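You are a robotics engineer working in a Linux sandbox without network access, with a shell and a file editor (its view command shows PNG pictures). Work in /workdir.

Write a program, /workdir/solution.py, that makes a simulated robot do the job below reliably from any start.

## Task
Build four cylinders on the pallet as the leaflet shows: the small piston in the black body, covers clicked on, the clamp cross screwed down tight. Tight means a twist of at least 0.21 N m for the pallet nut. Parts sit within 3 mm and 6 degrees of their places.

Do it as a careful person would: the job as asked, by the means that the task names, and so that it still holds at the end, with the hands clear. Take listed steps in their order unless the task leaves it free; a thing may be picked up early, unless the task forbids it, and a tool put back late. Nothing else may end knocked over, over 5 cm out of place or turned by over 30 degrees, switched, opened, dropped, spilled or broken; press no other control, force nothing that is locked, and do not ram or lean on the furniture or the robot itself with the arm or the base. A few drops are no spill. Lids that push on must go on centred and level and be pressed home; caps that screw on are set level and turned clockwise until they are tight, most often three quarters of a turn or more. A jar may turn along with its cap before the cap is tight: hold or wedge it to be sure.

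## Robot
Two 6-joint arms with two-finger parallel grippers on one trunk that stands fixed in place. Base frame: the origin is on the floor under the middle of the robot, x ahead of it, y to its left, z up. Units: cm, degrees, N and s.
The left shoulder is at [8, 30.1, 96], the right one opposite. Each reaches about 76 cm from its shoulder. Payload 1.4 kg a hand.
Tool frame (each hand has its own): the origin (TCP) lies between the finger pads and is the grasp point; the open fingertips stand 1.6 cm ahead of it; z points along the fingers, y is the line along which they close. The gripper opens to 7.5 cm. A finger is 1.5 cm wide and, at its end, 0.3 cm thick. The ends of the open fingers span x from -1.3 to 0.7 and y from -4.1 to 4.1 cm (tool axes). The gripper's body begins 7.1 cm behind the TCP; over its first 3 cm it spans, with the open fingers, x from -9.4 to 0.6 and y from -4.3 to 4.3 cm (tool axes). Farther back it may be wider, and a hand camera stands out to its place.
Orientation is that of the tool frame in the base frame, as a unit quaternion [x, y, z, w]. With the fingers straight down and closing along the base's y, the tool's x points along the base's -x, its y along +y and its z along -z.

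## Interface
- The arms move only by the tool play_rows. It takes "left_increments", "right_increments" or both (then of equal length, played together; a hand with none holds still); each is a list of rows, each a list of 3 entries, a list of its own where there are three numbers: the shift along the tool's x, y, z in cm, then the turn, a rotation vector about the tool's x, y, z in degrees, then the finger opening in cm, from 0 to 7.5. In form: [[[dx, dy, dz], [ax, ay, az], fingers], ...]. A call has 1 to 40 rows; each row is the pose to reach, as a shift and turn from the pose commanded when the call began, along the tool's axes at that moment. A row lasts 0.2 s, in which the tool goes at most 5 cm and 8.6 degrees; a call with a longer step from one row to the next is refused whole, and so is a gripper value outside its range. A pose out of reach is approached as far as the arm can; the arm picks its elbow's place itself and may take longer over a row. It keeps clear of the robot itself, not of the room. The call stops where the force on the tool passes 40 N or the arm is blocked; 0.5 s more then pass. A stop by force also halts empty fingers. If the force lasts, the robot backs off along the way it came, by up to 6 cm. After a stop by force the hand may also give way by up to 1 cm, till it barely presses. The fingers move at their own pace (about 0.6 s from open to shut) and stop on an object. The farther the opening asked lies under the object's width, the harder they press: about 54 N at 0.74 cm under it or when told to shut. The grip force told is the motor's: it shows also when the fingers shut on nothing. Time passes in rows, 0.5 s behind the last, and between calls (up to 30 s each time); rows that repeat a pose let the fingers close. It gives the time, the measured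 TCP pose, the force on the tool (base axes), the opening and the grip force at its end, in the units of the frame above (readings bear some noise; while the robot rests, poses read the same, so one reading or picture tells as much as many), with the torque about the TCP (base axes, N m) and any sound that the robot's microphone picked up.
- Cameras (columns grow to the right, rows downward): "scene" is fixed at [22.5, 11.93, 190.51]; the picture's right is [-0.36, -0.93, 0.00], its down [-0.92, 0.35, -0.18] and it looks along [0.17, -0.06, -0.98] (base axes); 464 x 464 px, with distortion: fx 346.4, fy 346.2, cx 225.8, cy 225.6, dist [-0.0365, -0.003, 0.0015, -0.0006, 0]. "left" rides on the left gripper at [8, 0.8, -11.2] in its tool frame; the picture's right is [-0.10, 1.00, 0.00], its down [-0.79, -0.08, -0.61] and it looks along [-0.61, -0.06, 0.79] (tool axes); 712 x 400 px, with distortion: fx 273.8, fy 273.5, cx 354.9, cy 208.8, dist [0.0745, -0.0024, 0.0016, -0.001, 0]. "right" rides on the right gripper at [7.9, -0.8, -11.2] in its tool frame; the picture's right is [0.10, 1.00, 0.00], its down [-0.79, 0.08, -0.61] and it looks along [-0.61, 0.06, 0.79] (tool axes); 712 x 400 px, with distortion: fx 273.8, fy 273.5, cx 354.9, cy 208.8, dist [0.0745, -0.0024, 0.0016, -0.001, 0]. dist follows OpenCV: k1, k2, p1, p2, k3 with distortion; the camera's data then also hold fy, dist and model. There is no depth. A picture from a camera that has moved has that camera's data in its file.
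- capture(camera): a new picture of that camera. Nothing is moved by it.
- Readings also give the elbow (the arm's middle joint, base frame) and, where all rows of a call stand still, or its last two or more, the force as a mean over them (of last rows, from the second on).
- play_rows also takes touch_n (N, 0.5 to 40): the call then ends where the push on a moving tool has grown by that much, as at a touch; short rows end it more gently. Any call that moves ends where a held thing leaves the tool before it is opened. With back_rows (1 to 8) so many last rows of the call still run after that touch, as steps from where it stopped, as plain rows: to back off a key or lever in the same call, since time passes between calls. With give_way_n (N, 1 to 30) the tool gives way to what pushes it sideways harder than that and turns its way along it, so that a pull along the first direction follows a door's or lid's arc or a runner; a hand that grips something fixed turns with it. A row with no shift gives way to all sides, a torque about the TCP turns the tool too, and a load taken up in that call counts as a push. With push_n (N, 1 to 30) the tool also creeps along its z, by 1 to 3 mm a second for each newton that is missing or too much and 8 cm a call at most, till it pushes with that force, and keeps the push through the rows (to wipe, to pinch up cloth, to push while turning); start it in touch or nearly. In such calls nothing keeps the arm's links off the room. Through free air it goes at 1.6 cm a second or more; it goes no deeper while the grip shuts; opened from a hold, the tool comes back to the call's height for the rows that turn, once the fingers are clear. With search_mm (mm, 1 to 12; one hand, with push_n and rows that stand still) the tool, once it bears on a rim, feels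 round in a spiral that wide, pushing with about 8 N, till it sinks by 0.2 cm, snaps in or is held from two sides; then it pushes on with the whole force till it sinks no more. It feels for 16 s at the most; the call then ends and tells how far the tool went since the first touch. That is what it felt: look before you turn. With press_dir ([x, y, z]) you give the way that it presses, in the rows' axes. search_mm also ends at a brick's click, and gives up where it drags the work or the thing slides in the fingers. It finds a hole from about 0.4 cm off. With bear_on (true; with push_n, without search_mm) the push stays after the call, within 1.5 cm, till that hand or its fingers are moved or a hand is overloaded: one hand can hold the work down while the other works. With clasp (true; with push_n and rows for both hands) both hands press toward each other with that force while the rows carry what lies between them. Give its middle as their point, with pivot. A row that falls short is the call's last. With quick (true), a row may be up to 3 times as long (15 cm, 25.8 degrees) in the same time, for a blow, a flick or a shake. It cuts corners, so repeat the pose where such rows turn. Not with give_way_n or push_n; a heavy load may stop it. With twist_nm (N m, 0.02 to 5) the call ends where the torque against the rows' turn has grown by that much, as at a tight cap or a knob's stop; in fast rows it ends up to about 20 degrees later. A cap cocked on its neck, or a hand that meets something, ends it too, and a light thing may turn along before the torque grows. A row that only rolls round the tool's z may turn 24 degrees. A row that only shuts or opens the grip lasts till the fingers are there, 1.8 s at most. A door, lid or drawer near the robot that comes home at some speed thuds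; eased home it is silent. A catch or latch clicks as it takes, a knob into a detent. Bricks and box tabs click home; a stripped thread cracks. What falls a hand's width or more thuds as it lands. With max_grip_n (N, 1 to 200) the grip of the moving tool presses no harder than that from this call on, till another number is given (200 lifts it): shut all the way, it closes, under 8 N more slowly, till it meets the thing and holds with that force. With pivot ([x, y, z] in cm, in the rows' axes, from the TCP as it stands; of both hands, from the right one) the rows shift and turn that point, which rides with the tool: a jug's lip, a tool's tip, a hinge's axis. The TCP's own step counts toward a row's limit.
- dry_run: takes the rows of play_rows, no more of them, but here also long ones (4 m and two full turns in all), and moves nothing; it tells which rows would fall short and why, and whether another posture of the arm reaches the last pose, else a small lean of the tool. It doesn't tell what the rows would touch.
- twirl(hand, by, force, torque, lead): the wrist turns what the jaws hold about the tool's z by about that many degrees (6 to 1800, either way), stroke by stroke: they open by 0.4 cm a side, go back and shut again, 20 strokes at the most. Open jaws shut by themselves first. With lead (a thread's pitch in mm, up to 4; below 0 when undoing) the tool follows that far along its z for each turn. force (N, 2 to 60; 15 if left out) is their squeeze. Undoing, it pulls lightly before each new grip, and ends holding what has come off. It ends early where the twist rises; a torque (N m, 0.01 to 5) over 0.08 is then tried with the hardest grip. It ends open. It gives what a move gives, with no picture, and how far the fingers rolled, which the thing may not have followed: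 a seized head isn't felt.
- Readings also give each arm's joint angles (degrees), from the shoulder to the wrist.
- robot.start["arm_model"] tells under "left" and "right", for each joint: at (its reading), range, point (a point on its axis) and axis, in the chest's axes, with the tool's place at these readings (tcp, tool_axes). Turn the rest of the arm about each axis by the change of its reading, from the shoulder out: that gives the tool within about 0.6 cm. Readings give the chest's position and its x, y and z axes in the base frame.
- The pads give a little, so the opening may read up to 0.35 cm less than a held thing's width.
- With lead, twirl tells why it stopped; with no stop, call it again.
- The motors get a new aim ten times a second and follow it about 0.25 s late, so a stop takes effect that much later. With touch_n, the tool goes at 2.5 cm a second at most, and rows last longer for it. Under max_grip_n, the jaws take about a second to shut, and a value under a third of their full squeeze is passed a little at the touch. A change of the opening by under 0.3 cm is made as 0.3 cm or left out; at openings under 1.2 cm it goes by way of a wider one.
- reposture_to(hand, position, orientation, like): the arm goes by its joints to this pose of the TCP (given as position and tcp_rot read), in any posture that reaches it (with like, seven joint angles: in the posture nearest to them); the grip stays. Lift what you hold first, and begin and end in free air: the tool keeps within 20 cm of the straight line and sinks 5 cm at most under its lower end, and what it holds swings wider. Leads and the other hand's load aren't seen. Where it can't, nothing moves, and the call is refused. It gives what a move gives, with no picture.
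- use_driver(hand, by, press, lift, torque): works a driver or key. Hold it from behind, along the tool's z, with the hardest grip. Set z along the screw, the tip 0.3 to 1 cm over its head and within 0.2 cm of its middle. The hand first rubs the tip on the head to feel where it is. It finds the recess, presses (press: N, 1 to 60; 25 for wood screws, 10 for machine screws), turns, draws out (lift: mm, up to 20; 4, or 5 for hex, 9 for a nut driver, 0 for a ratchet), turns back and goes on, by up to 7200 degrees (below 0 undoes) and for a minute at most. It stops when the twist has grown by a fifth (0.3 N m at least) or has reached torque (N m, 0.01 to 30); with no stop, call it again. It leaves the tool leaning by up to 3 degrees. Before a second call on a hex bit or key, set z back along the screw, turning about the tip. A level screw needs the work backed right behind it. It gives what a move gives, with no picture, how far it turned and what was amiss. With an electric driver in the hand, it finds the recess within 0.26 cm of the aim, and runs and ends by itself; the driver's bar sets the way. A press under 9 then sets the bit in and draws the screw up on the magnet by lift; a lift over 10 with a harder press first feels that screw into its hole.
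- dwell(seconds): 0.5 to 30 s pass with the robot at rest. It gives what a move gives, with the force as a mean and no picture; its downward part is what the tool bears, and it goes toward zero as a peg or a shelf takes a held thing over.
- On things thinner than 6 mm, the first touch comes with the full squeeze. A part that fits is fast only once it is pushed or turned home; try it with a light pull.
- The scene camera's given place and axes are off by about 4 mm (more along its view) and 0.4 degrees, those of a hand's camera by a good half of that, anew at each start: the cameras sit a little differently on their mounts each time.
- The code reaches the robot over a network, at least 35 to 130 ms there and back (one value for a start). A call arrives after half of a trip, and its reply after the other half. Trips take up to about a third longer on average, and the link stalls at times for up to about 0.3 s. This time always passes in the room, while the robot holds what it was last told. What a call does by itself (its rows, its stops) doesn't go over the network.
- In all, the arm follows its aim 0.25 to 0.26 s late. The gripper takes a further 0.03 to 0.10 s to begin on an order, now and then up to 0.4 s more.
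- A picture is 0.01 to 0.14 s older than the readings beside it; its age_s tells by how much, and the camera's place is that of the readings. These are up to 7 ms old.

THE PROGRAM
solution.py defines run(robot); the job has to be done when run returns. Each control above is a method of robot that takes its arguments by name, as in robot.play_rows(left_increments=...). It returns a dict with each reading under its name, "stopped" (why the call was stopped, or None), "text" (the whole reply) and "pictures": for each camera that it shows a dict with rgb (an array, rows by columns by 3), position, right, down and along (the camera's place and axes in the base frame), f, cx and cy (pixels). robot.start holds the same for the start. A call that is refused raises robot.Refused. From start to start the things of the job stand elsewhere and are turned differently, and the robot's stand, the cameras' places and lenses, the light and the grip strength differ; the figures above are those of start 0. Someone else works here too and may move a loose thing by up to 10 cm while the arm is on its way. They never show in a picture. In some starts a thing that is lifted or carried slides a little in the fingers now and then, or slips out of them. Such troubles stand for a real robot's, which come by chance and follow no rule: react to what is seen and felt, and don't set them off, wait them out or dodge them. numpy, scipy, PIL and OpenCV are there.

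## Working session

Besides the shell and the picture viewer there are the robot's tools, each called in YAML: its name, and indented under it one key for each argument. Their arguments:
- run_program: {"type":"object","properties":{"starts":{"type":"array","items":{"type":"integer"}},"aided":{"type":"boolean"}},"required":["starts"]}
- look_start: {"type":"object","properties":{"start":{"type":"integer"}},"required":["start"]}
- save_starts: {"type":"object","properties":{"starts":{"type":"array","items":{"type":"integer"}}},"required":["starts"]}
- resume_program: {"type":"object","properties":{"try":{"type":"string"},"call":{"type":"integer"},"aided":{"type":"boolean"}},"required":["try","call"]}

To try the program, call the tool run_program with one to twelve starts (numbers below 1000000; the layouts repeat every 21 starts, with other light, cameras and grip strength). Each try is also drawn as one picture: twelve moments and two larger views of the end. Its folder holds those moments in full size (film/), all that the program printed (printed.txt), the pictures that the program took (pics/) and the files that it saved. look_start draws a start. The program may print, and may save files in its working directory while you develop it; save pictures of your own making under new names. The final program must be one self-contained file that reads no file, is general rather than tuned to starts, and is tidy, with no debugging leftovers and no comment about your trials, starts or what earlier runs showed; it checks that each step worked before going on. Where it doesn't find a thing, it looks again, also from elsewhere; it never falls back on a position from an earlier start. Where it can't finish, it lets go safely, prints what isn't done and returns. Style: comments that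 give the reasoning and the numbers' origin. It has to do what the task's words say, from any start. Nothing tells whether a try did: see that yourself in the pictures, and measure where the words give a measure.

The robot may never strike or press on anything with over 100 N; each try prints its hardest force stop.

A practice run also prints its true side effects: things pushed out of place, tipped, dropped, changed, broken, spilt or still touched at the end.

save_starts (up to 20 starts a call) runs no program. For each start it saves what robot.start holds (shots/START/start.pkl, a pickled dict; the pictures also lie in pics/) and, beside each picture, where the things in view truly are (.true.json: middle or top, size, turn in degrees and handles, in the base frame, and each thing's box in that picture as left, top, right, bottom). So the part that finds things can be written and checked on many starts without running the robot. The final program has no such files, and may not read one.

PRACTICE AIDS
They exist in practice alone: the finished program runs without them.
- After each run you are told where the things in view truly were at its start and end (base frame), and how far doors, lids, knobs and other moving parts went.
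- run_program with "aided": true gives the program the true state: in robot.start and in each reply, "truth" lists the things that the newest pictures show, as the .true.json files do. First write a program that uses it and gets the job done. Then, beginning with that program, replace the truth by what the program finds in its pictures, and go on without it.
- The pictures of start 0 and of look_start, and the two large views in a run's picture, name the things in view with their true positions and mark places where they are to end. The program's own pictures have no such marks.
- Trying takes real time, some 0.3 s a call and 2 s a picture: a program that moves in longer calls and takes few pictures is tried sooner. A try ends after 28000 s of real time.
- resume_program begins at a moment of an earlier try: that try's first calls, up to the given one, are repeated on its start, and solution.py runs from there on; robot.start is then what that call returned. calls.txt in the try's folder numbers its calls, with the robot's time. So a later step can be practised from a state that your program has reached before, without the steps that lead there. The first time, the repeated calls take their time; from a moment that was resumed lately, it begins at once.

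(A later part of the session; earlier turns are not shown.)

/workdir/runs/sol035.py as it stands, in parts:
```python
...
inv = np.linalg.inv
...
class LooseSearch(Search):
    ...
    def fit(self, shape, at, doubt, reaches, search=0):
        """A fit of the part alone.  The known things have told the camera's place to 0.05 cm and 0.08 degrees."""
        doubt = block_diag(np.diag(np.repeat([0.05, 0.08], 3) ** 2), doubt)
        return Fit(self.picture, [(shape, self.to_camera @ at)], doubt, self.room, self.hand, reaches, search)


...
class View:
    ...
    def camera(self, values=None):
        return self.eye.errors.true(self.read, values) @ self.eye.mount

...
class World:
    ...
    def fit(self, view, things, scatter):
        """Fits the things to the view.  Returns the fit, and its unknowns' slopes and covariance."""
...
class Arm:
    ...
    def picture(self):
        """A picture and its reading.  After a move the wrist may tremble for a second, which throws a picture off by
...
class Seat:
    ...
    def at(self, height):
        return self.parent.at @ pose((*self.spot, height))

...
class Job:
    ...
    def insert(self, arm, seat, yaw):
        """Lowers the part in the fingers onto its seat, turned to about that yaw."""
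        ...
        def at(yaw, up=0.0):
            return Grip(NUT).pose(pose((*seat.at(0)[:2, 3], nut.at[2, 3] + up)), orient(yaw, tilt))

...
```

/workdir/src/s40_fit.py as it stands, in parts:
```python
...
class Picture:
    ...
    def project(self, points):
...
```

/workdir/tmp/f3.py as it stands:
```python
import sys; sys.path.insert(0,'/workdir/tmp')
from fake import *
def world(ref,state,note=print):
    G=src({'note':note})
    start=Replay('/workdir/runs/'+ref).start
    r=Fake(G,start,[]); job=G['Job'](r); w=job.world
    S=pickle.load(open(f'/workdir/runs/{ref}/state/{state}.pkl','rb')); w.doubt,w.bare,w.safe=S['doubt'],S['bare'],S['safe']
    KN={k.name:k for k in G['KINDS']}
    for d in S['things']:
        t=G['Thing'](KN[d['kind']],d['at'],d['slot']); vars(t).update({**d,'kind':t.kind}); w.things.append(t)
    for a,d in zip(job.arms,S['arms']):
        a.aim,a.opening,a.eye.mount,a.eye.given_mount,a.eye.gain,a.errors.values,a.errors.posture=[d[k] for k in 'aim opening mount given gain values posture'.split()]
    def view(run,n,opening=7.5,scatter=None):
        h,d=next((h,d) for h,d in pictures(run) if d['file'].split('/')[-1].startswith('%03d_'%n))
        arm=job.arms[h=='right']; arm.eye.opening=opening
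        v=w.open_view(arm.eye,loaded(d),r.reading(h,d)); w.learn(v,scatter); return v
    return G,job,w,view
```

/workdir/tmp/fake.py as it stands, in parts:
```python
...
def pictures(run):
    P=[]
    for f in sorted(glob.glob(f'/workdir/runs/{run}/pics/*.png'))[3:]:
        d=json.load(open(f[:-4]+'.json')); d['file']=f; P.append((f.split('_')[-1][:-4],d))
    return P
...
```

run_program:
  starts: [2145]

```text
start 2145: the program ran to its end; ended at 908 s after 691 calls; force stops 0; side effects: none; picture: runs/035_start2145/film.png
truly, at the start (base frame, cm): cylinder pallet middle [49.6, 34.1, 78.0], turned -9.0 degrees; cylinder body middle [60.1, 12.2, 75.6], turned -116.0 degrees; large piston middle [47.1, -28.7, 76.3], turned 154.0 degrees; return spring middle [61.0, 0.8, 74.8], turned -91.0 degrees; cylinder body middle [29.0, -12.3, 75.6], turned -146.0 degrees; small piston middle [30.1, -1.4, 76.3], turned 165.0 degrees; return spring middle [41.4, -28.2, 74.8], turned -150.0 degrees; cylinder body middle [32.6, 15.9, 75.6], turned 112.0 degrees; large piston middle [32.6, -20.7, 76.3], turned 96.0 degrees; return spring middle [37.4, 1.8, 74.8], turned 152.0 degrees; cylinder body middle [31.2, 8.2, 75.6], turned 74.0 degrees; large piston middle [37.5, 7.3, 76.3], turned -46.0 degrees; return spring middle [24.8, -18.7, 74.8], turned 63.0 degrees; clamp cross middle [44.5, -17.7, 75.1], turned -113.0 degrees; cylinder cover middle [22.9, 1.0, 74.7], turned 106.0 degrees; cylinder cover middle [33.7, 34.1, 74.7], turned -118.0 degrees
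truly, at the end (base frame, cm): cylinder pallet middle [46.5, 2.0, 79.0], turned -90.0 degrees; cylinder body middle [43.0, -1.5, 77.4], turned -98.0 degrees; large piston middle [43.0, -1.5, 78.5], turned -172.0 degrees; cylinder body middle [49.8, -1.5, 77.4], turned -122.0 degrees; small piston middle [49.8, -1.5, 78.5], turned 149.0 degrees; cylinder body middle [43.2, 5.4, 77.4], turned 106.0 degrees; large piston middle [43.2, 5.4, 78.5], turned 120.0 degrees; cylinder body middle [50.0, 5.3, 77.4], turned 123.0 degrees; large piston middle [50.0, 5.3, 78.5], turned -42.0 degrees; clamp cross middle [46.5, 2.0, 81.1], turned -91.0 degrees; cylinder cover middle [43.2, 5.4, 79.2], turned 126.0 degrees; cylinder cover middle [50.0, 5.3, 79.2], turned -128.0 degrees; cylinder cover middle [43.0, -1.5, 79.2], turned 28.0 degrees; cylinder cover middle [49.8, -1.5, 79.2], turned 77.0 degrees; pallet nut middle [46.5, 2.0, 83.5], turned -87.0 degrees; yellow patch lead middle [29.0, 63.0, 74.3]
The four cylinders are built: 4 clicks were heard, and the nut took 0.47 N m.
real 1289 cpu 84
```

```bash
cd /workdir && grep -n "HOP cover\|HOP cylinder cover" runs/035_start2145/log.txt | cut -c1-200; grep -n "HOP" runs/035_start2145/log.txt | wc -l; ls runs/035_start2145/state | wc -l; ls runs/034_start2145; cat dev_tail.py | head -80
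```

```text
572:[382 421] HOP cover [34.04 33.87] left cost 0.2 tilt 20 yaw 10 Grip lean 0 to 0 [50.52  5.26 78.83] True
620:[414 463] HOP cover [ 33.75 -35.22] right cost 0.2 tilt 20 yaw -10 Grip lean 0 to 0 [50.44 -1.56 78.83] True
670:[449 511] HOP cover [59.73 -9.78] right cost 0.1 tilt 25 yaw 20 Grip lean 0 to 0 [43.64 -1.61 78.83] True
721:[484 553] HOP cover [23.43  0.63] left cost 1.6 tilt 0 yaw -55 Grip lean 0 to 0 [43.56  5.22 78.83] True
19
19
calls.txt
film
film.png
pics
printed.txt
solution.py


# ================================================================ development harness (not part of the final program)
import pickle as _pickle, time as _time, traceback as _tb, os as _os, sys as _sys
np.set_printoptions(suppress=True, linewidth=200, precision=2)
cv2.setNumThreads(1)
class _Rec:
    def __init__(s, robot):
        s.r, s.start, s.Refused, s.n, s.t = robot, robot.start, robot.Refused, 0, 0.0
        s.f = open('rec.pkl', 'wb'); s.put('start', {}, robot.start)
    def put(s, name, kw, rep):
        out = dict(rep)
        out['pictures'] = {c: {**p, 'rgb': cv2.imencode('.png', p['rgb'], [cv2.IMWRITE_PNG_COMPRESSION, 1])[1]} for c, p in rep.get('pictures', {}).items()}
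        _pickle.dump((name, kw, out), s.f); s.f.flush()
    def __getattr__(s, name):
        def call(**kw):
            s.n += 1
            try: rep = getattr(s.r, name)(**kw)
            except s.Refused as e:
                s.put(name, kw, {'refused': str(e)}); raise
            s.t = rep.get('t', s.t); s.put(name, kw, rep); return rep
        return call
_R = [None]; _LOG = [None]
def note(*a):
    print('[%d %.0f]' % (_R[0].n, _R[0].t), *a, file=_LOG[0] or _sys.stdout, flush=True)
_play = Arm.play
def _p(self, readings, opening=None, **o):
    try: r = _play(self, readings, opening, **o); return r
    finally:
        extra = [l for l in self.text.split('\n') if not l.startswith(('left_', 'right_', 't:', 'chest', 'left joints', 'right joints'))]
        note('   ', self.name[0], len(readings), 'rows', (self.tool()[:3, 3]), 'lag', (self.aim - self.reading)[:3, 3], 'F', self.force, 'T', self.torque, 'w', self.width, o or '', extra or '')
Arm.play = _p
_learn = World.learn
def _l(self, view, scatter=None):
    before = view.camera() @ inv(view.eye.mount); _learn(self, view, scatter); after = view.camera() @ inv(view.eye.mount)
    note('    look', 'shift', (after - before)[:3, 3], turn_of(after @ inv(before)), ' '.join('%s%s:%.2f/%d' % ('*' if t is view.eye.load else '', t.kind.name.replace(' ', '')[:6], view.shares[t], view.counts[t]) for t in view.shares if t and view.counts[t] >= 3))
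    im = (255 * (view.picture.raw / 255.) ** 0.75).astype(np.uint8)
    im = cv2.resize(im, None, fx=2, fy=2, interpolation=cv2.INTER_CUBIC)
    for f in (getattr(view, 'fit', None), getattr(view, 'load_fit', None)):
      if f is not None and f.edges is not None:
        e = f.edges; st = np.array(f.poses)[e.owner]; X = np.einsum('kij,kj->ki', st[:, :3, :3], e.own) + st[:, :3, 3]
        for uv, ok in zip(view.picture.project(X), f.found):
            cv2.circle(im, tuple(np.rint(((uv + 0.5) * 2 - 0.5) * 8).astype(int).tolist()), 6, (0, 255, 0) if ok else (255, 0, 255), -1, cv2.LINE_AA, 3)
    _os.makedirs('look', exist_ok=True); cv2.imwrite('look/%04d.jpg' % _R[0].n, im[::-1, ::-1, ::-1], [cv2.IMWRITE_JPEG_QUALITY, 85])
World.learn = _l
_KN = {k.name: k for k in KINDS}
def _dump(job):
    w = job.world
    _os.makedirs('state', exist_ok=True)
    _pickle.dump(dict(things=[{**vars(t), 'kind': t.kind.name} for t in w.things], doubt=w.doubt, bare=w.bare, safe=w.safe, parked=[a in job.parked for a in job.arms],
        arms=[dict(aim=a.aim, opening=a.opening, mount=a.eye.mount, given=a.eye.given_mount, gain=a.eye.gain, values=a.errors.values, posture=a.errors.posture) for a in job.arms]),
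        open('state/%d.pkl' % _R[0].n, 'wb'))
def _restore(robot, path):
    S = _pickle.load(open(path, 'rb')); start = robot.start
    robot.start = {**robot.dwell(seconds=0.5), 'pictures': {c: robot.capture(camera=c)['pictures'][c] for c in ('left', 'right')}}
    job = Job(robot); w = job.world; w.doubt, w.bare = S['doubt'], S['bare']
    for d in S['things']:
        t = Thing(_KN[d['kind']], d['at'], d['slot']); vars(t).update({**d, 'kind': t.kind}); w.things.append(t)
    w.mark_safe(); w.safe = S.get('safe', w.safe)
    for a, d, p in zip(job.arms, S['arms'], S['parked']):
        a.aim, a.opening, a.eye.mount, a.eye.given_mount, a.eye.gain, a.errors.values, a.errors.posture = [d[k] for k in 'aim opening mount given gain values posture'.split()]
        a.eye.opening = a.width
        if p: job.parked.add(a)
    return job
_bring = Job.bring
def _b(self, seat):
    for t in self.world.all_of(seat.kind):
        if t.placed and norm((t.at - seat.at(0))[:2, 3]) < 1.5 and getattr(self, 'resumed', 0): seat.thing = t; return
    self.resumed = 0; _dump(self); return _bring(self, seat)
Job.bring = _b
def _finish(job):
    try: job.build(); print('done')
    except Trouble as t: print('not done', t); note('TROUBLE', t)
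    job.retire()
if 'RESUME' in globals():
    def run(robot):
        job = _restore(robot, RESUME); job.resumed = 1
        job.survey = lambda: None
        if 'after' in globals(): after(job)
        else: _finish(job)
```

```bash
cd /workdir && sed -n 719,742p runs/035_start2145/log.txt | cut -c1-260; ls runs/035_start2145/state; sed -n 1,60p tmp/fake.py
```

```text
[484 553]     look shift [0.02 0.   0.02] [-0.02 -0.03  0.01] basepl:0.99/237 clampc:1.00/23 cover:0.97/60 redbod:0.74/19 blackb:1.00/12 smallp:0.75/8 pallet:0.94/377 cover:0.97/38 redbod:1.00/9 silver:0.94/33 largep:0.86/4 cover:0.99/28 largep:0.82/13 largep:
[484 553] stands cover [ 0.02  0.02 -0.04] lean 0.3
[484 553] HOP cover [23.43  0.63] left cost 1.6 tilt 0 yaw -55 Grip lean 0 to 0 [43.56  5.22 78.83] True
[485 558]     r 15 rows [ 33.3  -42.64  96.85] lag [-0.11 -0.04  0.14] F [0.2 0.4 0.1] T [-0.02 -0.01 -0.05] w 2.46  
[486 562]     l 18 rows [23.57  0.44 80.56] lag [-0.08  0.12 -0.04] F [-0.5 -0.6 -0.1] T [0.   0.02 0.03] w 5.85  
[487 562]     look shift [-0.03 -0.03 -0.01] [ 0.02  0.03 -0.05] basepl:1.00/58 cover:0.96/22 redbod:0.85/13 blackb:0.64/14 smallp:0.80/10 pallet:0.76/163 cover:0.87/82 cover:0.85/38 redbod:0.98/6 silver:0.90/29 cover:0.90/10 largep:0.90/15
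[487 562] gap 1.4 miss [ 0.02 -0.14  4.53]
[488 564]     l 4 rows [23.5   0.51 76.6 ] lag [-0.06  0.15 -0.11] F [ 1.4 -2.4  0.1] T [ 0.04 -0.01 -0.02] w 5.85  
[489 564]     l 1 rows [23.62  0.53 76.05] lag [-0.16  0.17 -0.14] F [0.  0.9 1.3] T [ 0.03  0.   -0.03] w 5.85  
[490 565]     l 1 rows [23.37  0.61 75.95] lag [-0.01  0.1  -0.06] F [-0.1  1.6  0.1] T [-0.04 -0.03 -0.03] w 5.85  
[491 566]     l 1 rows [23.53  0.68 75.94] lag [-0.02 -0.03  0.03] F [-1.2  1.7  0.5] T [0.01 0.04 0.02] w 5.85  
[492 567]     l 1 rows [23.58  0.47 76.05] lag [-0.08  0.05  0.  ] F [ 0.7  0.6 -0.8] T [-0.02  0.02 -0.01] w 5.85  
[493 567]     look shift [0.03 0.03 0.02] [-0.04  0.03  0.03] basepl:1.00/43 cover:1.00/38 redbod:0.99/13 blackb:0.20/5 pallet:0.66/102 cover:0.79/101 cover:0.20/8 silver:0.90/4
[493 567] gap 1.4 miss [ 0.09 -0.05  0.04]
[494 568]     l 1 rows [23.6   0.49 76.06] lag [-0.17  0.11 -0.03] F [ 0.  -0.4  0.8] T [ 0.01 -0.01 -0.01] w 5.85  
[495 569]     l 1 rows [23.4   0.68 75.91] lag [-0.06 -0.01  0.08] F [ 0.3 -0.5  0.2] T [ 0.02 -0.03  0.  ] w 5.85  
[496 570]     l 1 rows [23.42  0.72 75.96] lag [ 0.03 -0.18  0.14] F [-1.1  0.7 -0.6] T [-0.02  0.03  0.  ] w 5.85  
[497 571]     l 1 rows [23.55  0.52 76.08] lag [-0.01 -0.14  0.08] F [-0.1  0.   0.4] T [ 0.01 -0.02  0.02] w 5.85  
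[498 573]     l 1 rows [23.6   0.41 76.09] lag [-0.06 -0.03  0.07] F [-0.1  0.   0.1] T [-0.02 -0.02 -0.03] w 3.86  
[498 573] taken cover width 3.86 off [0.27 0.01 0.77]
[499 574]     l 3 rows [23.61  0.53 76.98] lag [-0.02 -0.27  0.39] F [ 0.2  1.8 -0.4] T [-0.02  0.    0.03] w 3.86  
[500 574]     hold share 0.80/70 surprise 2.9 loose [-0.06 -0.03  0.01  0.55 -1.04 -0.  ] used [-0.06 -0.02  0.01  0.21 -0.42  0.  ]
[500 574]     look shift [ 0.   -0.03 -0.02] [ 0.02  0.02 -0.05] *cover:0.80/70 basepl:1.00/55 cover:1.00/45 redbod:0.87/16 blackb:0.50/6 pallet:0.65/142 cover:0.53/19 silver:0.82/9 largep:0.81/6
[501 578]     l 13 rows [43.67  5.14 84.57] lag [0.01 0.   0.21] F [-6.1  2.3 -0.8] T [-0.01 -0.04  0.  ] w 3.86  
118.pkl
151.pkl
173.pkl
193.pkl
220.pkl
243.pkl
278.pkl
306.pkl
331.pkl
358.pkl
382.pkl
40.pkl
414.pkl
449.pkl
484.pkl
524.pkl
545.pkl
75.pkl
96.pkl
"""Replays the survey of a final-build run from its saved pictures."""
import sys,glob,json,pickle; sys.path.insert(0,'/workdir')
from dev import *
np.set_printoptions(suppress=True,precision=2,linewidth=200)
cv2.setNumThreads(1)
def pictures(run):
    P=[]
    for f in sorted(glob.glob(f'/workdir/runs/{run}/pics/*.png'))[3:]:
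        d=json.load(open(f[:-4]+'.json')); d['file']=f; P.append((f.split('_')[-1][:-4],d))
    return P
def loaded(d): return {**d,'rgb':cv2.imread(d['file'])[:,:,::-1].copy()}
class Fake:
    class Refused(Exception): pass
    def __init__(s,G,start,P):
        s.G,s.start,s.P,s.rep=G,start,list(P),dict(start,stopped=None,text='')
        s.mount={h:G['inv'](G['pose'](start[h+'_position'],Rot.from_quat(start[h+'_tcp_rot']).as_matrix()))@G['Picture'](start['pictures'][h]).read for h in('left','right')}
    def reading(s,h,d):
        return s.G['pose'](d['position'],Rot.from_matrix(camR(d)).as_matrix())@s.G['inv'](s.mount[h])
    def play_rows(s,**kw):
        h,d=s.P[0]; at=s.reading(h,d)
        s.rep.update({h+'_position':at[:3,3],h+'_tcp_rot':Rot.from_matrix(at[:3,:3]).as_quat()}); return s.rep
    def capture(s,camera):
        h,d=s.P.pop(0); assert h==camera; return {'pictures':{h:loaded(d)}}
def survey(run,ref,verbose=True):
    G=src({'note':(lambda *a: print(*[x for x in a if 1])) if verbose else (lambda *a:None)})
    r=Fake(G,Replay('/workdir/runs/'+ref).start,pictures(run)); job=G['Job'](r); job.survey(); return G,r,job
if __name__=='__main__':
    G,r,job=survey(sys.argv[1],sys.argv[2],False)
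    for t in job.world.things: print(t.kind.name,t.at[:2,3],t.misses,np.round(t.shades,2))
    hop=job.choose(G['Seat'](G['PALLET'],job.world.all_of(G['BASE'])[0],(0,0),1.0,2.51),0)
    print(hop.cost,hop.goal[:3,3],G['yaw_of'](hop.goal))
```

```bash
cd /workdir && ls runs/034_start2145/pics/*.png | tail -55 | xargs -n1 basename | tr '\n' ' '; cat > tmp/g5.py <<'E'
import sys; sys.path.insert(0,'/workdir/tmp')
from f3 import *
G,job,w,view=world('035_start2145','484',lambda *a:None)
K=G['COVER']
C=[t for t in w.things if t.kind is K and not t.placed][0]
P={int(d['file'].split('/')[-1][:3]):(h,d) for h,d in pictures('034_start2145')}
for n in sorted(P):
    if not 528<=n<=580: continue
    v=view('034_start2145',n,5.85)
    tool=v.camera()@np.linalg.inv(v.eye.mount)
    print(n,P[n][0],np.round(tool[:3,3],2),'yaw %.0f'%(G['yaw_of'](tool)%360-180),[(np.round(t.at[:2,3],2),'%.2f/%d'%(v.shares.get(t,-1),v.counts.get(t,0)),t.misses) for t in w.things if t.kind is K and not t.placed])
E
python tmp/g5.py
```

```text
579_left.png 581_left.png 584_left.png 588_left.png 590_left.png 592_left.png 596_left.png 598_left.png 600_left.png 603_left.png 605_left.png 607_left.png 612_left.png 614_left.png 616_left.png 619_left.png 621_left.png 623_left.png 627_left.png 629_left.png 631_left.png 635_left.png 638_left.png 640_left.png 644_left.png 646_left.png 648_left.png 654_left.png 656_left.png 658_left.png 662_left.png 664_left.png 667_left.png 671_left.png 673_left.png 675_left.png 679_left.png 681_left.png 683_left.png 688_left.png 690_left.png 692_left.png 697_left.png 700_left.png 702_left.png 708_left.png 710_left.png 712_left.png 717_left.png 719_left.png 721_left.png 724_left.png 726_left.png 728_left.png 731_left.png 532 right [43.87 -1.55 83.88] yaw 35 [(array([23.44,  0.63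]), '-1.00/0', 0)]
536 left [23.42  0.82 80.84] yaw -90 [(array([23.44,  0.63]), '0.95/77', 0)]
539 left [23.47  0.72 76.17] yaw -90 [(array([23.44,  0.63]), '0.37/97', 1)]
541 left [19.33  7.47 88.92] yaw -59 [(array([23.44,  0.63]), '0.96/48', 0)]
543 left [23.41  0.71 80.79] yaw -90 [(array([23.44,  0.63]), '0.91/78', 0)]
547 left [23.45  0.79 76.15] yaw -90 [(array([23.44,  0.63]), '0.37/96', 1)]
549 left [19.26  7.46 89.07] yaw -59 [(array([23.44,  0.63]), '0.96/48', 0)]
551 left [23.45  0.78 80.87] yaw -90 [(array([23.44,  0.63]), '0.92/78', 0)]
554 left [23.43  0.79 76.15] yaw -90 [(array([23.44,  0.63]), '0.37/96', 1)]
556 left [19.31  7.49 89.  ] yaw -59 [(array([23.44,  0.63]), '0.96/48', 0)]
559 left [23.37  0.61 80.82] yaw -90 [(array([23.44,  0.63]), '0.92/78', 0)]
562 left [23.54  0.81 76.15] yaw -90 [(array([23.44,  0.63]), '0.24/95', 1)]
564 left [19.36  7.46 88.96] yaw -59 [(array([23.44,  0.63]), '0.94/47', 0)]
566 left [23.46  0.75 80.93] yaw -90 [(array([23.44,  0.63]), '0.87/78', 0)]
572 left [23.47  0.77 76.18] yaw -90 [(array([23.44,  0.63]), '0.41/97', 1)]
574 left [19.36  7.54 88.99] yaw -59 [(array([23.44,  0.63]), '0.95/48', 0)]
576 left [23.41  0.79 80.86] yaw -90 [(array([23.44,  0.63]), '0.94/78', 0)]
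579 left [23.43  0.83 76.23] yaw -90 [(array([23.44,  0.63]), '0.37/95', 1)]
```

```bash
cd /workdir && cat > tmp/g6.py <<'E'
import sys; sys.path.insert(0,'/workdir/tmp')
from f3 import *
G,job,w,view=world('035_start2145','484',lambda *a:None)
K=G['COVER']
C=[t for t in w.things if t.kind is K and not t.placed][0]
ims=[]
for n in (536,539):
    v=view('034_start2145',n,5.85)
    f,_,_=w.fit(v,[C],{})
    im=(255*(v.picture.raw/255.)**0.75).astype(np.uint8); S=3
    im=cv2.resize(im,None,fx=S,fy=S,interpolation=cv2.INTER_CUBIC)
    e=f.edges; st=np.array(f.poses)[e.owner]; X=np.einsum('kij,kj->ki',st[:,:3,:3],e.own)+st[:,:3,3]
    uvs=v.picture.project(X)
    for uv,ok in zip(uvs,f.found):
        cv2.circle(im,tuple(np.rint(((uv+.5)*S-.5)*8).astype(int).tolist()),10,(0,255,0) if ok else (255,0,255),-1,cv2.LINE_AA,3)
    c=(uvs.mean(0)*S).astype(int); print(n,f.shares,f.counts,f.state)
    ims.append(im[c[1]-280:c[1]+280,c[0]-300:c[0]+300][::-1,::-1,::-1])
cv2.imwrite('tmp/a.png',np.hstack(ims))
E
python tmp/g6.py; cat src/s40_fit.py; grep -n -A14 "^COVER" src/s30_parts.py
```

```text
536 [0.95] [78.4] [ 0.01  0.    0.01 -0.    0.01  0.   -0.   -0.   -0.   -0.   -0.01 -0.  ]
539 [0.45] [97.05] [ 0.02 -0.05 -0.    0.01 -0.    0.05  0.01 -0.01 -0.01  0.01  0.01  0.  ]
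# ---------------------------------------------------------------- fitting solids to a picture


class Picture:
    """One camera picture, with its lens, and its colours scaled so that the bench top is WOOD."""

    def __init__(self, data, gain=None):
        self.focal, self.middle = np.array([data["f"], data["fy"]]), np.array([data["cx"], data["cy"]])
        self.lens = np.array(data["dist"], float)
        axes = np.array([data["right"], data["down"], data["along"]], float).T
        self.read = pose(data["position"], Rotation.from_matrix(axes).as_matrix())
        self.raw = data["rgb"]
        self.height, self.width = self.raw.shape[:2]
        # The wood is by far the largest thing of its hue: red over green over blue, by moderate steps.
        r, g, b = (cv2.blur(self.raw, (3, 3))[::3, ::3].reshape(-1, 3) + 1.0).T
        wood = (r > 1.05 * g) & (r < 1.6 * g) & (g > 1.15 * b) & (g < 2.1 * b) & (r > 50)
        if wood.mean() > (0.02 if gain is None else 0.12):
            gain = COLOUR[WOOD] / [np.median(r[wood]), np.median(g[wood]), np.median(b[wood])]
        self.gain = np.ones(3, np.float32) if gain is None else np.float32(gain)
        self.expose(self.raw * self.gain)

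    def expose(self, rgb):
        """A lens blurs light, not grey levels.
        Only in light (about their square) does a blurred edge stay in place."""
        self.light = cv2.GaussianBlur(rgb ** 2, (0, 0), 0.6)
        self.rgb = np.sqrt(self.light)

    def project(self, points):
        x, y = np.moveaxis(points[..., :2] / np.maximum(points[..., 2:], 1e-3), -1, 0)
        k1, k2, p1, p2, _ = self.lens
        rr = x * x + y * y
        # Far outside the picture the lens polynomial folds back, so it is held at its value for r^2 = 4.
        held = np.minimum(rr, 4.0)
        k = 1 + k1 * held + k2 * held * held
        near = rr < 4.0
        bent = np.stack([x * k + near * (2 * p1 * x * y + p2 * (rr + 2 * x * x)),
                         y * k + near * (p1 * (rr + 2 * y * y) + 2 * p2 * x * y)], -1)
        return bent * self.focal + self.middle

    def rays(self, pixels):
        pixels = np.asarray(pixels, float).reshape(-1, 2)
        rays = np.c_[(pixels - self.middle) / self.focal, np.ones(len(pixels))]
        for _ in range(5):
            rays[:, :2] += 0.85 * (pixels - self.project(rays)) / self.focal
        return rays

    def inside(self, pixels, margin=2):
        return ((pixels >= margin) & (pixels <= [self.width - 1 - margin, self.height - 1 - margin])).all(-1)

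    def sample(self, image, pixels):
        flat = pixels.reshape(len(pixels), -1, 2).astype(np.float32)
        found = cv2.remap(image, flat[..., 0], flat[..., 1], cv2.INTER_CUBIC, borderMode=cv2.BORDER_REPLICATE)
        return found.reshape(pixels.shape[:-1] + image.shape[2:])

    def pull(self, points, normals):
        """How many pixels points move along their normals in the picture, per cm along the camera's axes."""
        here = self.project(points)
        return np.stack([((self.project(points + 1e-3 * e) - here) * normals).sum(1) for e in np.eye(3)], 1) * 1e3


def drift(before, after):
    """By how many pixels the scene has moved between two pictures.  The fingers and their load move with the camera."""
    a, b = [cv2.GaussianBlur(cv2.cvtColor(data["rgb"], cv2.COLOR_RGB2GRAY), (0, 0), 1.0) for data in (before, after)]
    corners = cv2.goodFeaturesToTrack(a, 40, 0.05, 15, blockSize=11)
    if corners is None:
        return 0.0
    return float(np.percentile(norm(cv2.calcOpticalFlowPyrLK(a, b, corners, None)[0] - corners, axis=-1), 75))


def pixel_slopes(points, pull, frame):
    """The same for shifts and turns (degrees) of the points along and about the axes of frame."""
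    return np.c_[pull @ frame[:3, :3], np.radians(np.cross(points - frame[:3, 3], pull) @ frame[:3, :3])]


def peaks(strength, steps):
    """Local maxima along each row, placed between the samples by a parabola: (places, heights), 0 high elsewhere."""
    before, at, after = strength[:, :-2], strength[:, 1:-1], strength[:, 2:]
    peak = (at >= before) & (at > after) & (before > 0) & (after > 0)
    shift = (steps[1] - steps[0]) / 2 * (after - before) / np.maximum(2 * at - before - after, 1e-6)
    return steps[1:-1] + shift * peak, at * peak


class Edges:
    """The edges that the first `count` of things should show in a picture; poses are in the camera's frame."""

    def __init__(self, picture, things, count, gap=3.0, clear_only=False):
        self.picture = picture
        columns = []
        for i, (shape, at) in enumerate(things[:count]):
            points, along, number = shape.edges(-at[:3, 3] @ at[:3, :3], gap / picture.focal[0])
            columns.append((points, carry(at, points), along @ at[:3, :3].T, number, np.full(len(points), i)))
        own, points, along, number, owner = [np.concatenate(column) for column in zip(*columns)]
        pixels = picture.project(points)
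        way = picture.project(points + 0.01 * along) - pixels
        normal = unit(np.c_[-way[:, 1], way[:, 0]])
        index = np.flatnonzero(picture.inside(pixels, 3) & (points[:, 2] > 2))
        depth = cast(things, points[index] / points[index, 2:])[0]
        index = index[depth > points[index, 2] - 0.03]
        # What lies just to either side tells whether there is an edge at all, and between which colours.  A crease
        # within one colour is weak, and of use only where no change of colour lies within two pixels.
        sides = picture.rays(np.concatenate([pixels[index] + k * normal[index] for k in (-0.25, 0.25, -2, 2)]))
        depth, stuff, facing, which = [np.array(np.split(column, 4)) for column in cast(things, sides)]
        change = stuff[0] != stuff[1]
        crease = ((facing[2] * facing[3]).sum(1) < 0.5) | (abs(depth[0] - depth[1]) > 0.8)
        crease &= ((facing[0] * facing[1]).sum(1) < 0.85) | (abs(depth[0] - depth[1]) > 0.8)
        # A silver wall mirrors the wood, so its outline is faint, and alone would catch on the rim 0.37 cm inside it.
        clear = change | (stuff[0] == SILVER)
        keep = change | (crease & (stuff[2:] == stuff[0]).all(0) & (clear | (not clear_only)))
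        keep &= ~((stuff == FINGER) & (depth < points[index, 2] + 1.0)).any(0)
        stuff = stuff[:2]
        index, self.stuff, self.change, self.clear = index[keep], stuff[:, keep], change[keep], clear[keep]
        self.own, self.points, self.number, self.owner = own[index], points[index], number[index], owner[index]
        self.pixels, self.normal = pixels[index], normal[index]
        step = COLOUR[self.stuff[1]] - COLOUR[self.stuff[0]]
        # Close under a part the white pallet lies in such deep shadow that it is the darker of the two.
        shaded = np.diff(COLOUR[self.stuff] * np.where(self.stuff == WHITE, 0.33, 1)[..., None], axis=0)[0]
        self.ways = unit(np.stack([step, np.where(norm(shaded, axis=1, keepdims=True) > 60, shaded, step)], 1))
        # Bare metal mirrors its surroundings, and like colours differ by shading only: such edges have no known sign.
        metal = np.isin(self.stuff, METALS).any(0)
        self.signed = (norm(step, axis=1) > np.where(metal, 110, 35)) & (self.stuff != VOID).all(0)
        self.weight = np.where(self.signed, 1.0, np.where(self.change, 0.6, 0.3))

    def strength(self, slope):
        """How well colour slopes (edge, place, colour) agree with each edge."""
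        size = norm(slope, axis=-1)
        along = (slope @ self.ways.transpose(0, 2, 1)).max(-1)
        return np.where(self.signed[:, None], size * np.clip(along / (size + 1e-6) / 0.7, 0, 1), size)

    def best_shift(self, reach):
        """The shift in the picture, up to reach pixels, that lays most of the edges on edges of the right kind."""
        step = 1 if reach <= 8 else 2
        rgb = cv2.GaussianBlur(self.picture.rgb, (0, 0), 0.6 * step)
        slopes = [cv2.Sobel(rgb, -1, dx, 1 - dx, scale=1 / 8) for dx in (1, 0)]
        span = np.arange(-(reach // step), reach // step + 1) * step
        shifts = np.stack(np.meshgrid(span, span), -1).reshape(-1, 2)
        shifts = shifts[norm(shifts, axis=1) <= reach]
        some = self.pick(np.flatnonzero(self.clear)[::max(1, self.clear.sum() // 250)])
        u, v = np.moveaxis(np.rint(some.pixels).astype(int)[:, None] + shifts, -1, 0)
        u, v = u.clip(0, self.picture.width - 1), v.clip(0, self.picture.height - 1)
        across = slopes[0][v, u] * some.normal[:, :1, None] + slopes[1][v, u] * some.normal[:, 1:, None]
        along = slopes[1][v, u] * some.normal[:, :1, None] - slopes[0][v, u] * some.normal[:, 1:, None]
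        s = np.maximum(some.strength(across) - 0.7 * norm(along, axis=-1), 0)
        score = some.weight @ (s / (s + 8.0)) * (1 - 0.15 * (norm(shifts, axis=1) / reach) ** 2)
        return shifts[score.argmax()].astype(float)

    def pick(self, index):
        out = copy.copy(self)
        for name, value in vars(self).items():
            if name != "picture":
                setattr(out, name, value[:, index] if name == "stuff" else value[index])
        return out

    def candidates(self, reach, shift):
        """Along each edge's normal: places (pixels from the edge) where the colour changes fastest, and how fast,
        in grey levels per pixel."""
        steps = np.arange(-reach - 1, reach + 1.01, 0.5)
        along = self.normal[:, ::-1] * [1, -1]
        line = (self.pixels + shift)[:, None] + steps[:, None] * self.normal[:, None]
        light = sum(self.picture.sample(self.picture.light, line + k * along[:, None]) for k in (-1.2, 0, 1.2))
        light = light.clip(1) / 3
        slope = (light[:, 2:] - light[:, :-2]) / (2 * np.sqrt(light.mean(1, keepdims=True)))
        place, strength = peaks(self.strength(slope) * self.picture.inside(line[:, 1:-1], 1), steps[1:-1])
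        return place + (self.normal @ shift)[:, None], strength


class Fit:
    """Moves things (in the camera's frame) till their edges lie on the picture's.

    The unknowns are steps of six numbers: one of the whole room against the camera, then one of each thing in its
    own frame; `doubt` is their covariance.  `room` moves with the things and `hand` with the camera; these two only
    hide things or give them a background.
    """

    def __init__(self, picture, things, doubt, room=(), hand=(), reaches=(4, 2), search=0):
        count = len(things)
        prior = inv(doubt)
        self.state, self.doubt = np.zeros(len(prior)), doubt
        self.poses, motion = [at for _, at in things], np.eye(4)
        self.shares, self.counts, self.edges = np.zeros(count), np.zeros(count), None
        for stage, reach in enumerate(reaches):
            scene = [(shape, at) for (shape, _), at in zip(things, self.poses)]
            scene += [(shape, motion @ at) for shape, at in room] + list(hand)
            edges = Edges(picture, scene, count, gap=4.0 if reach > 4 else 3.0, clear_only=reach > 4)
            if edges.change.sum() < 6:
                return
            shift = edges.best_shift(search) if search and stage == 0 else np.zeros(2)
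            place, strength = edges.candidates(reach, shift)
            # Grain makes slopes of 2 or 3 grey levels; of two edges near each other the stronger is liked better.
            firm, liking = strength ** 2 / (strength ** 2 + 5.0 ** 2), strength / (strength + 15.0)
            rows, offset = np.arange(len(place)), edges.normal @ shift
            points, here = edges.points, np.zeros(len(place))
            for width in np.geomspace(0.7 * reach, max(0.5, 0.2 * reach), 5):
                j = (liking * np.exp(-0.5 * ((place - offset[:, None]) / (1.5 * width)) ** 2)).argmax(1)
                aim = place[rows, j]
                weight = edges.weight * firm[rows, j] / (1 + ((aim - offset) / width) ** 2) ** 2
                pull = picture.pull(points, edges.normal)
                slopes = np.zeros((len(points), len(prior)))
                slopes[:, :6] = pixel_slopes(points, pull, motion)
                for i, at in enumerate(self.poses):
                    own = edges.owner == i
                    slopes[own, 6 + 6 * i:12 + 6 * i] = pixel_slopes(points[own], pull[own], at)
                information = slopes.T @ (slopes * weight[:, None]) + prior
                self.state += np.linalg.solve(information, slopes.T @ (weight * (aim - here)) - prior @ self.state)
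                motion = step_pose(self.state[:6])
                self.poses = [motion @ at @ step_pose(self.state[6 + 6 * i:12 + 6 * i])
                              for i, (_, at) in enumerate(things)]
                stack = np.array(self.poses)[edges.owner]
                points = np.einsum("kij,kj->ki", stack[:, :3, :3], edges.own) + stack[:, :3, 3]
                offset = here = ((picture.project(points) - edges.pixels) * edges.normal).sum(1)
        self.edges, self.doubt = edges, inv(information)
        # An edge counts as found where a clear change of colour lies within a pixel of it.
        self.found = (abs(aim - here) < 1.0) & (strength[rows, j] > 4.0)
        worth = edges.weight * np.where(edges.change, 1.0, 0.5)
        self.counts = np.bincount(edges.owner, worth, count)
        self.shares = np.bincount(edges.owner, worth * self.found, count) / np.maximum(self.counts, 1e-6)


11:COVER_TOP = 1.39
12-HUB_TOP = 2.2
13-SHOULDER = 4.95
14-POST_TOP = 8.1
15-PINS = ((6.6, 0.0), (-6.6, 0.0))
16-# The pallet's x points to its large hole.  The leaflet wants each body in the ring of its own colour.
17-NESTS = (((3.4, 3.4), BLACK), ((3.4, -3.4), RED), ((-3.4, -3.4), SILVER), ((-3.4, 3.4), RED))
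18-# The lowest edge of a standing part shows this far above the surface that it stands on.
19-FOOT = 0.03
20-
21-
22-class Kind:
23-    """One sort of part.
24-
25-    columns: upright cylinders (x, y, radius, top) that contain it.
--
176:COVER = Kind("cover", 4, Shape().lathe(BLUE, [(0.535, FOOT), (1.53, FOOT), (1.53, PLUG), (1.975, PLUG),
177-                                              (1.975, COVER_TOP), (0.535, COVER_TOP), (0.535, FOOT)]),
178-             [(0, 0, 2.0, 1.4)], (4.0, 0.62, 0.62), (2.5, COVER_TOP))
179:COVER.shows(near_side(2.6), ("blue", np.r_[ring(1.65, 1.3, 10), ring(1.0, 1.4, 4)]))
180:COVER.falls((0, 22, 90, 158, 180), 72, ("blue", np.r_[rings(1.75, 0.7, 1.2), rings(1.3, 0.2)]))
181-
182-NUT = Kind("nut", 1, Shape().lathe(YELLOW, [(0.43, FOOT), (0.98, FOOT), (0.98, 0.35), (0.745, 0.35), (0.745, 1.45),
183-                                            (1.57, 1.45), (1.57, 2.6), (0.43, 2.6), (0.43, FOOT)]),
184-           [(0, 0, 1.6, 2.6)], (3.2, 1.0, 1.6))
185-NUT.shows(near_side(2.1), ("yellow", np.r_[ring(1.25, 2.5, 10), ring(1.3, 1.7, 3, -60, 60)]))
186-NUT.falls((0, 25, 68, 90, 180), 22, ("yellow", np.r_[rings(1.35, 1.65, 2.4), rings(0.7, 0.2)]))
187-
188-# Large and plain things come first, so that their pieces aren't taken for small ones.
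189-KINDS = [BASE, PALLET, CROSS, COVER, *BODIES.values(), NUT, LARGE_PISTON, SMALL_PISTON, SPRING]
190-PIN_PAIR, BARE_PLATE = make_pins(), make_plate(Shape())
191-# Only the pallet is heavy enough to bend the arm (N).
192-PALLET_WEIGHT = 2.0
193-TABLE = Shape().block(WOOD, [(x, y, z) for x in (-200, 200) for y in (-200, 200) for z in (-3, 0)])
194-
```

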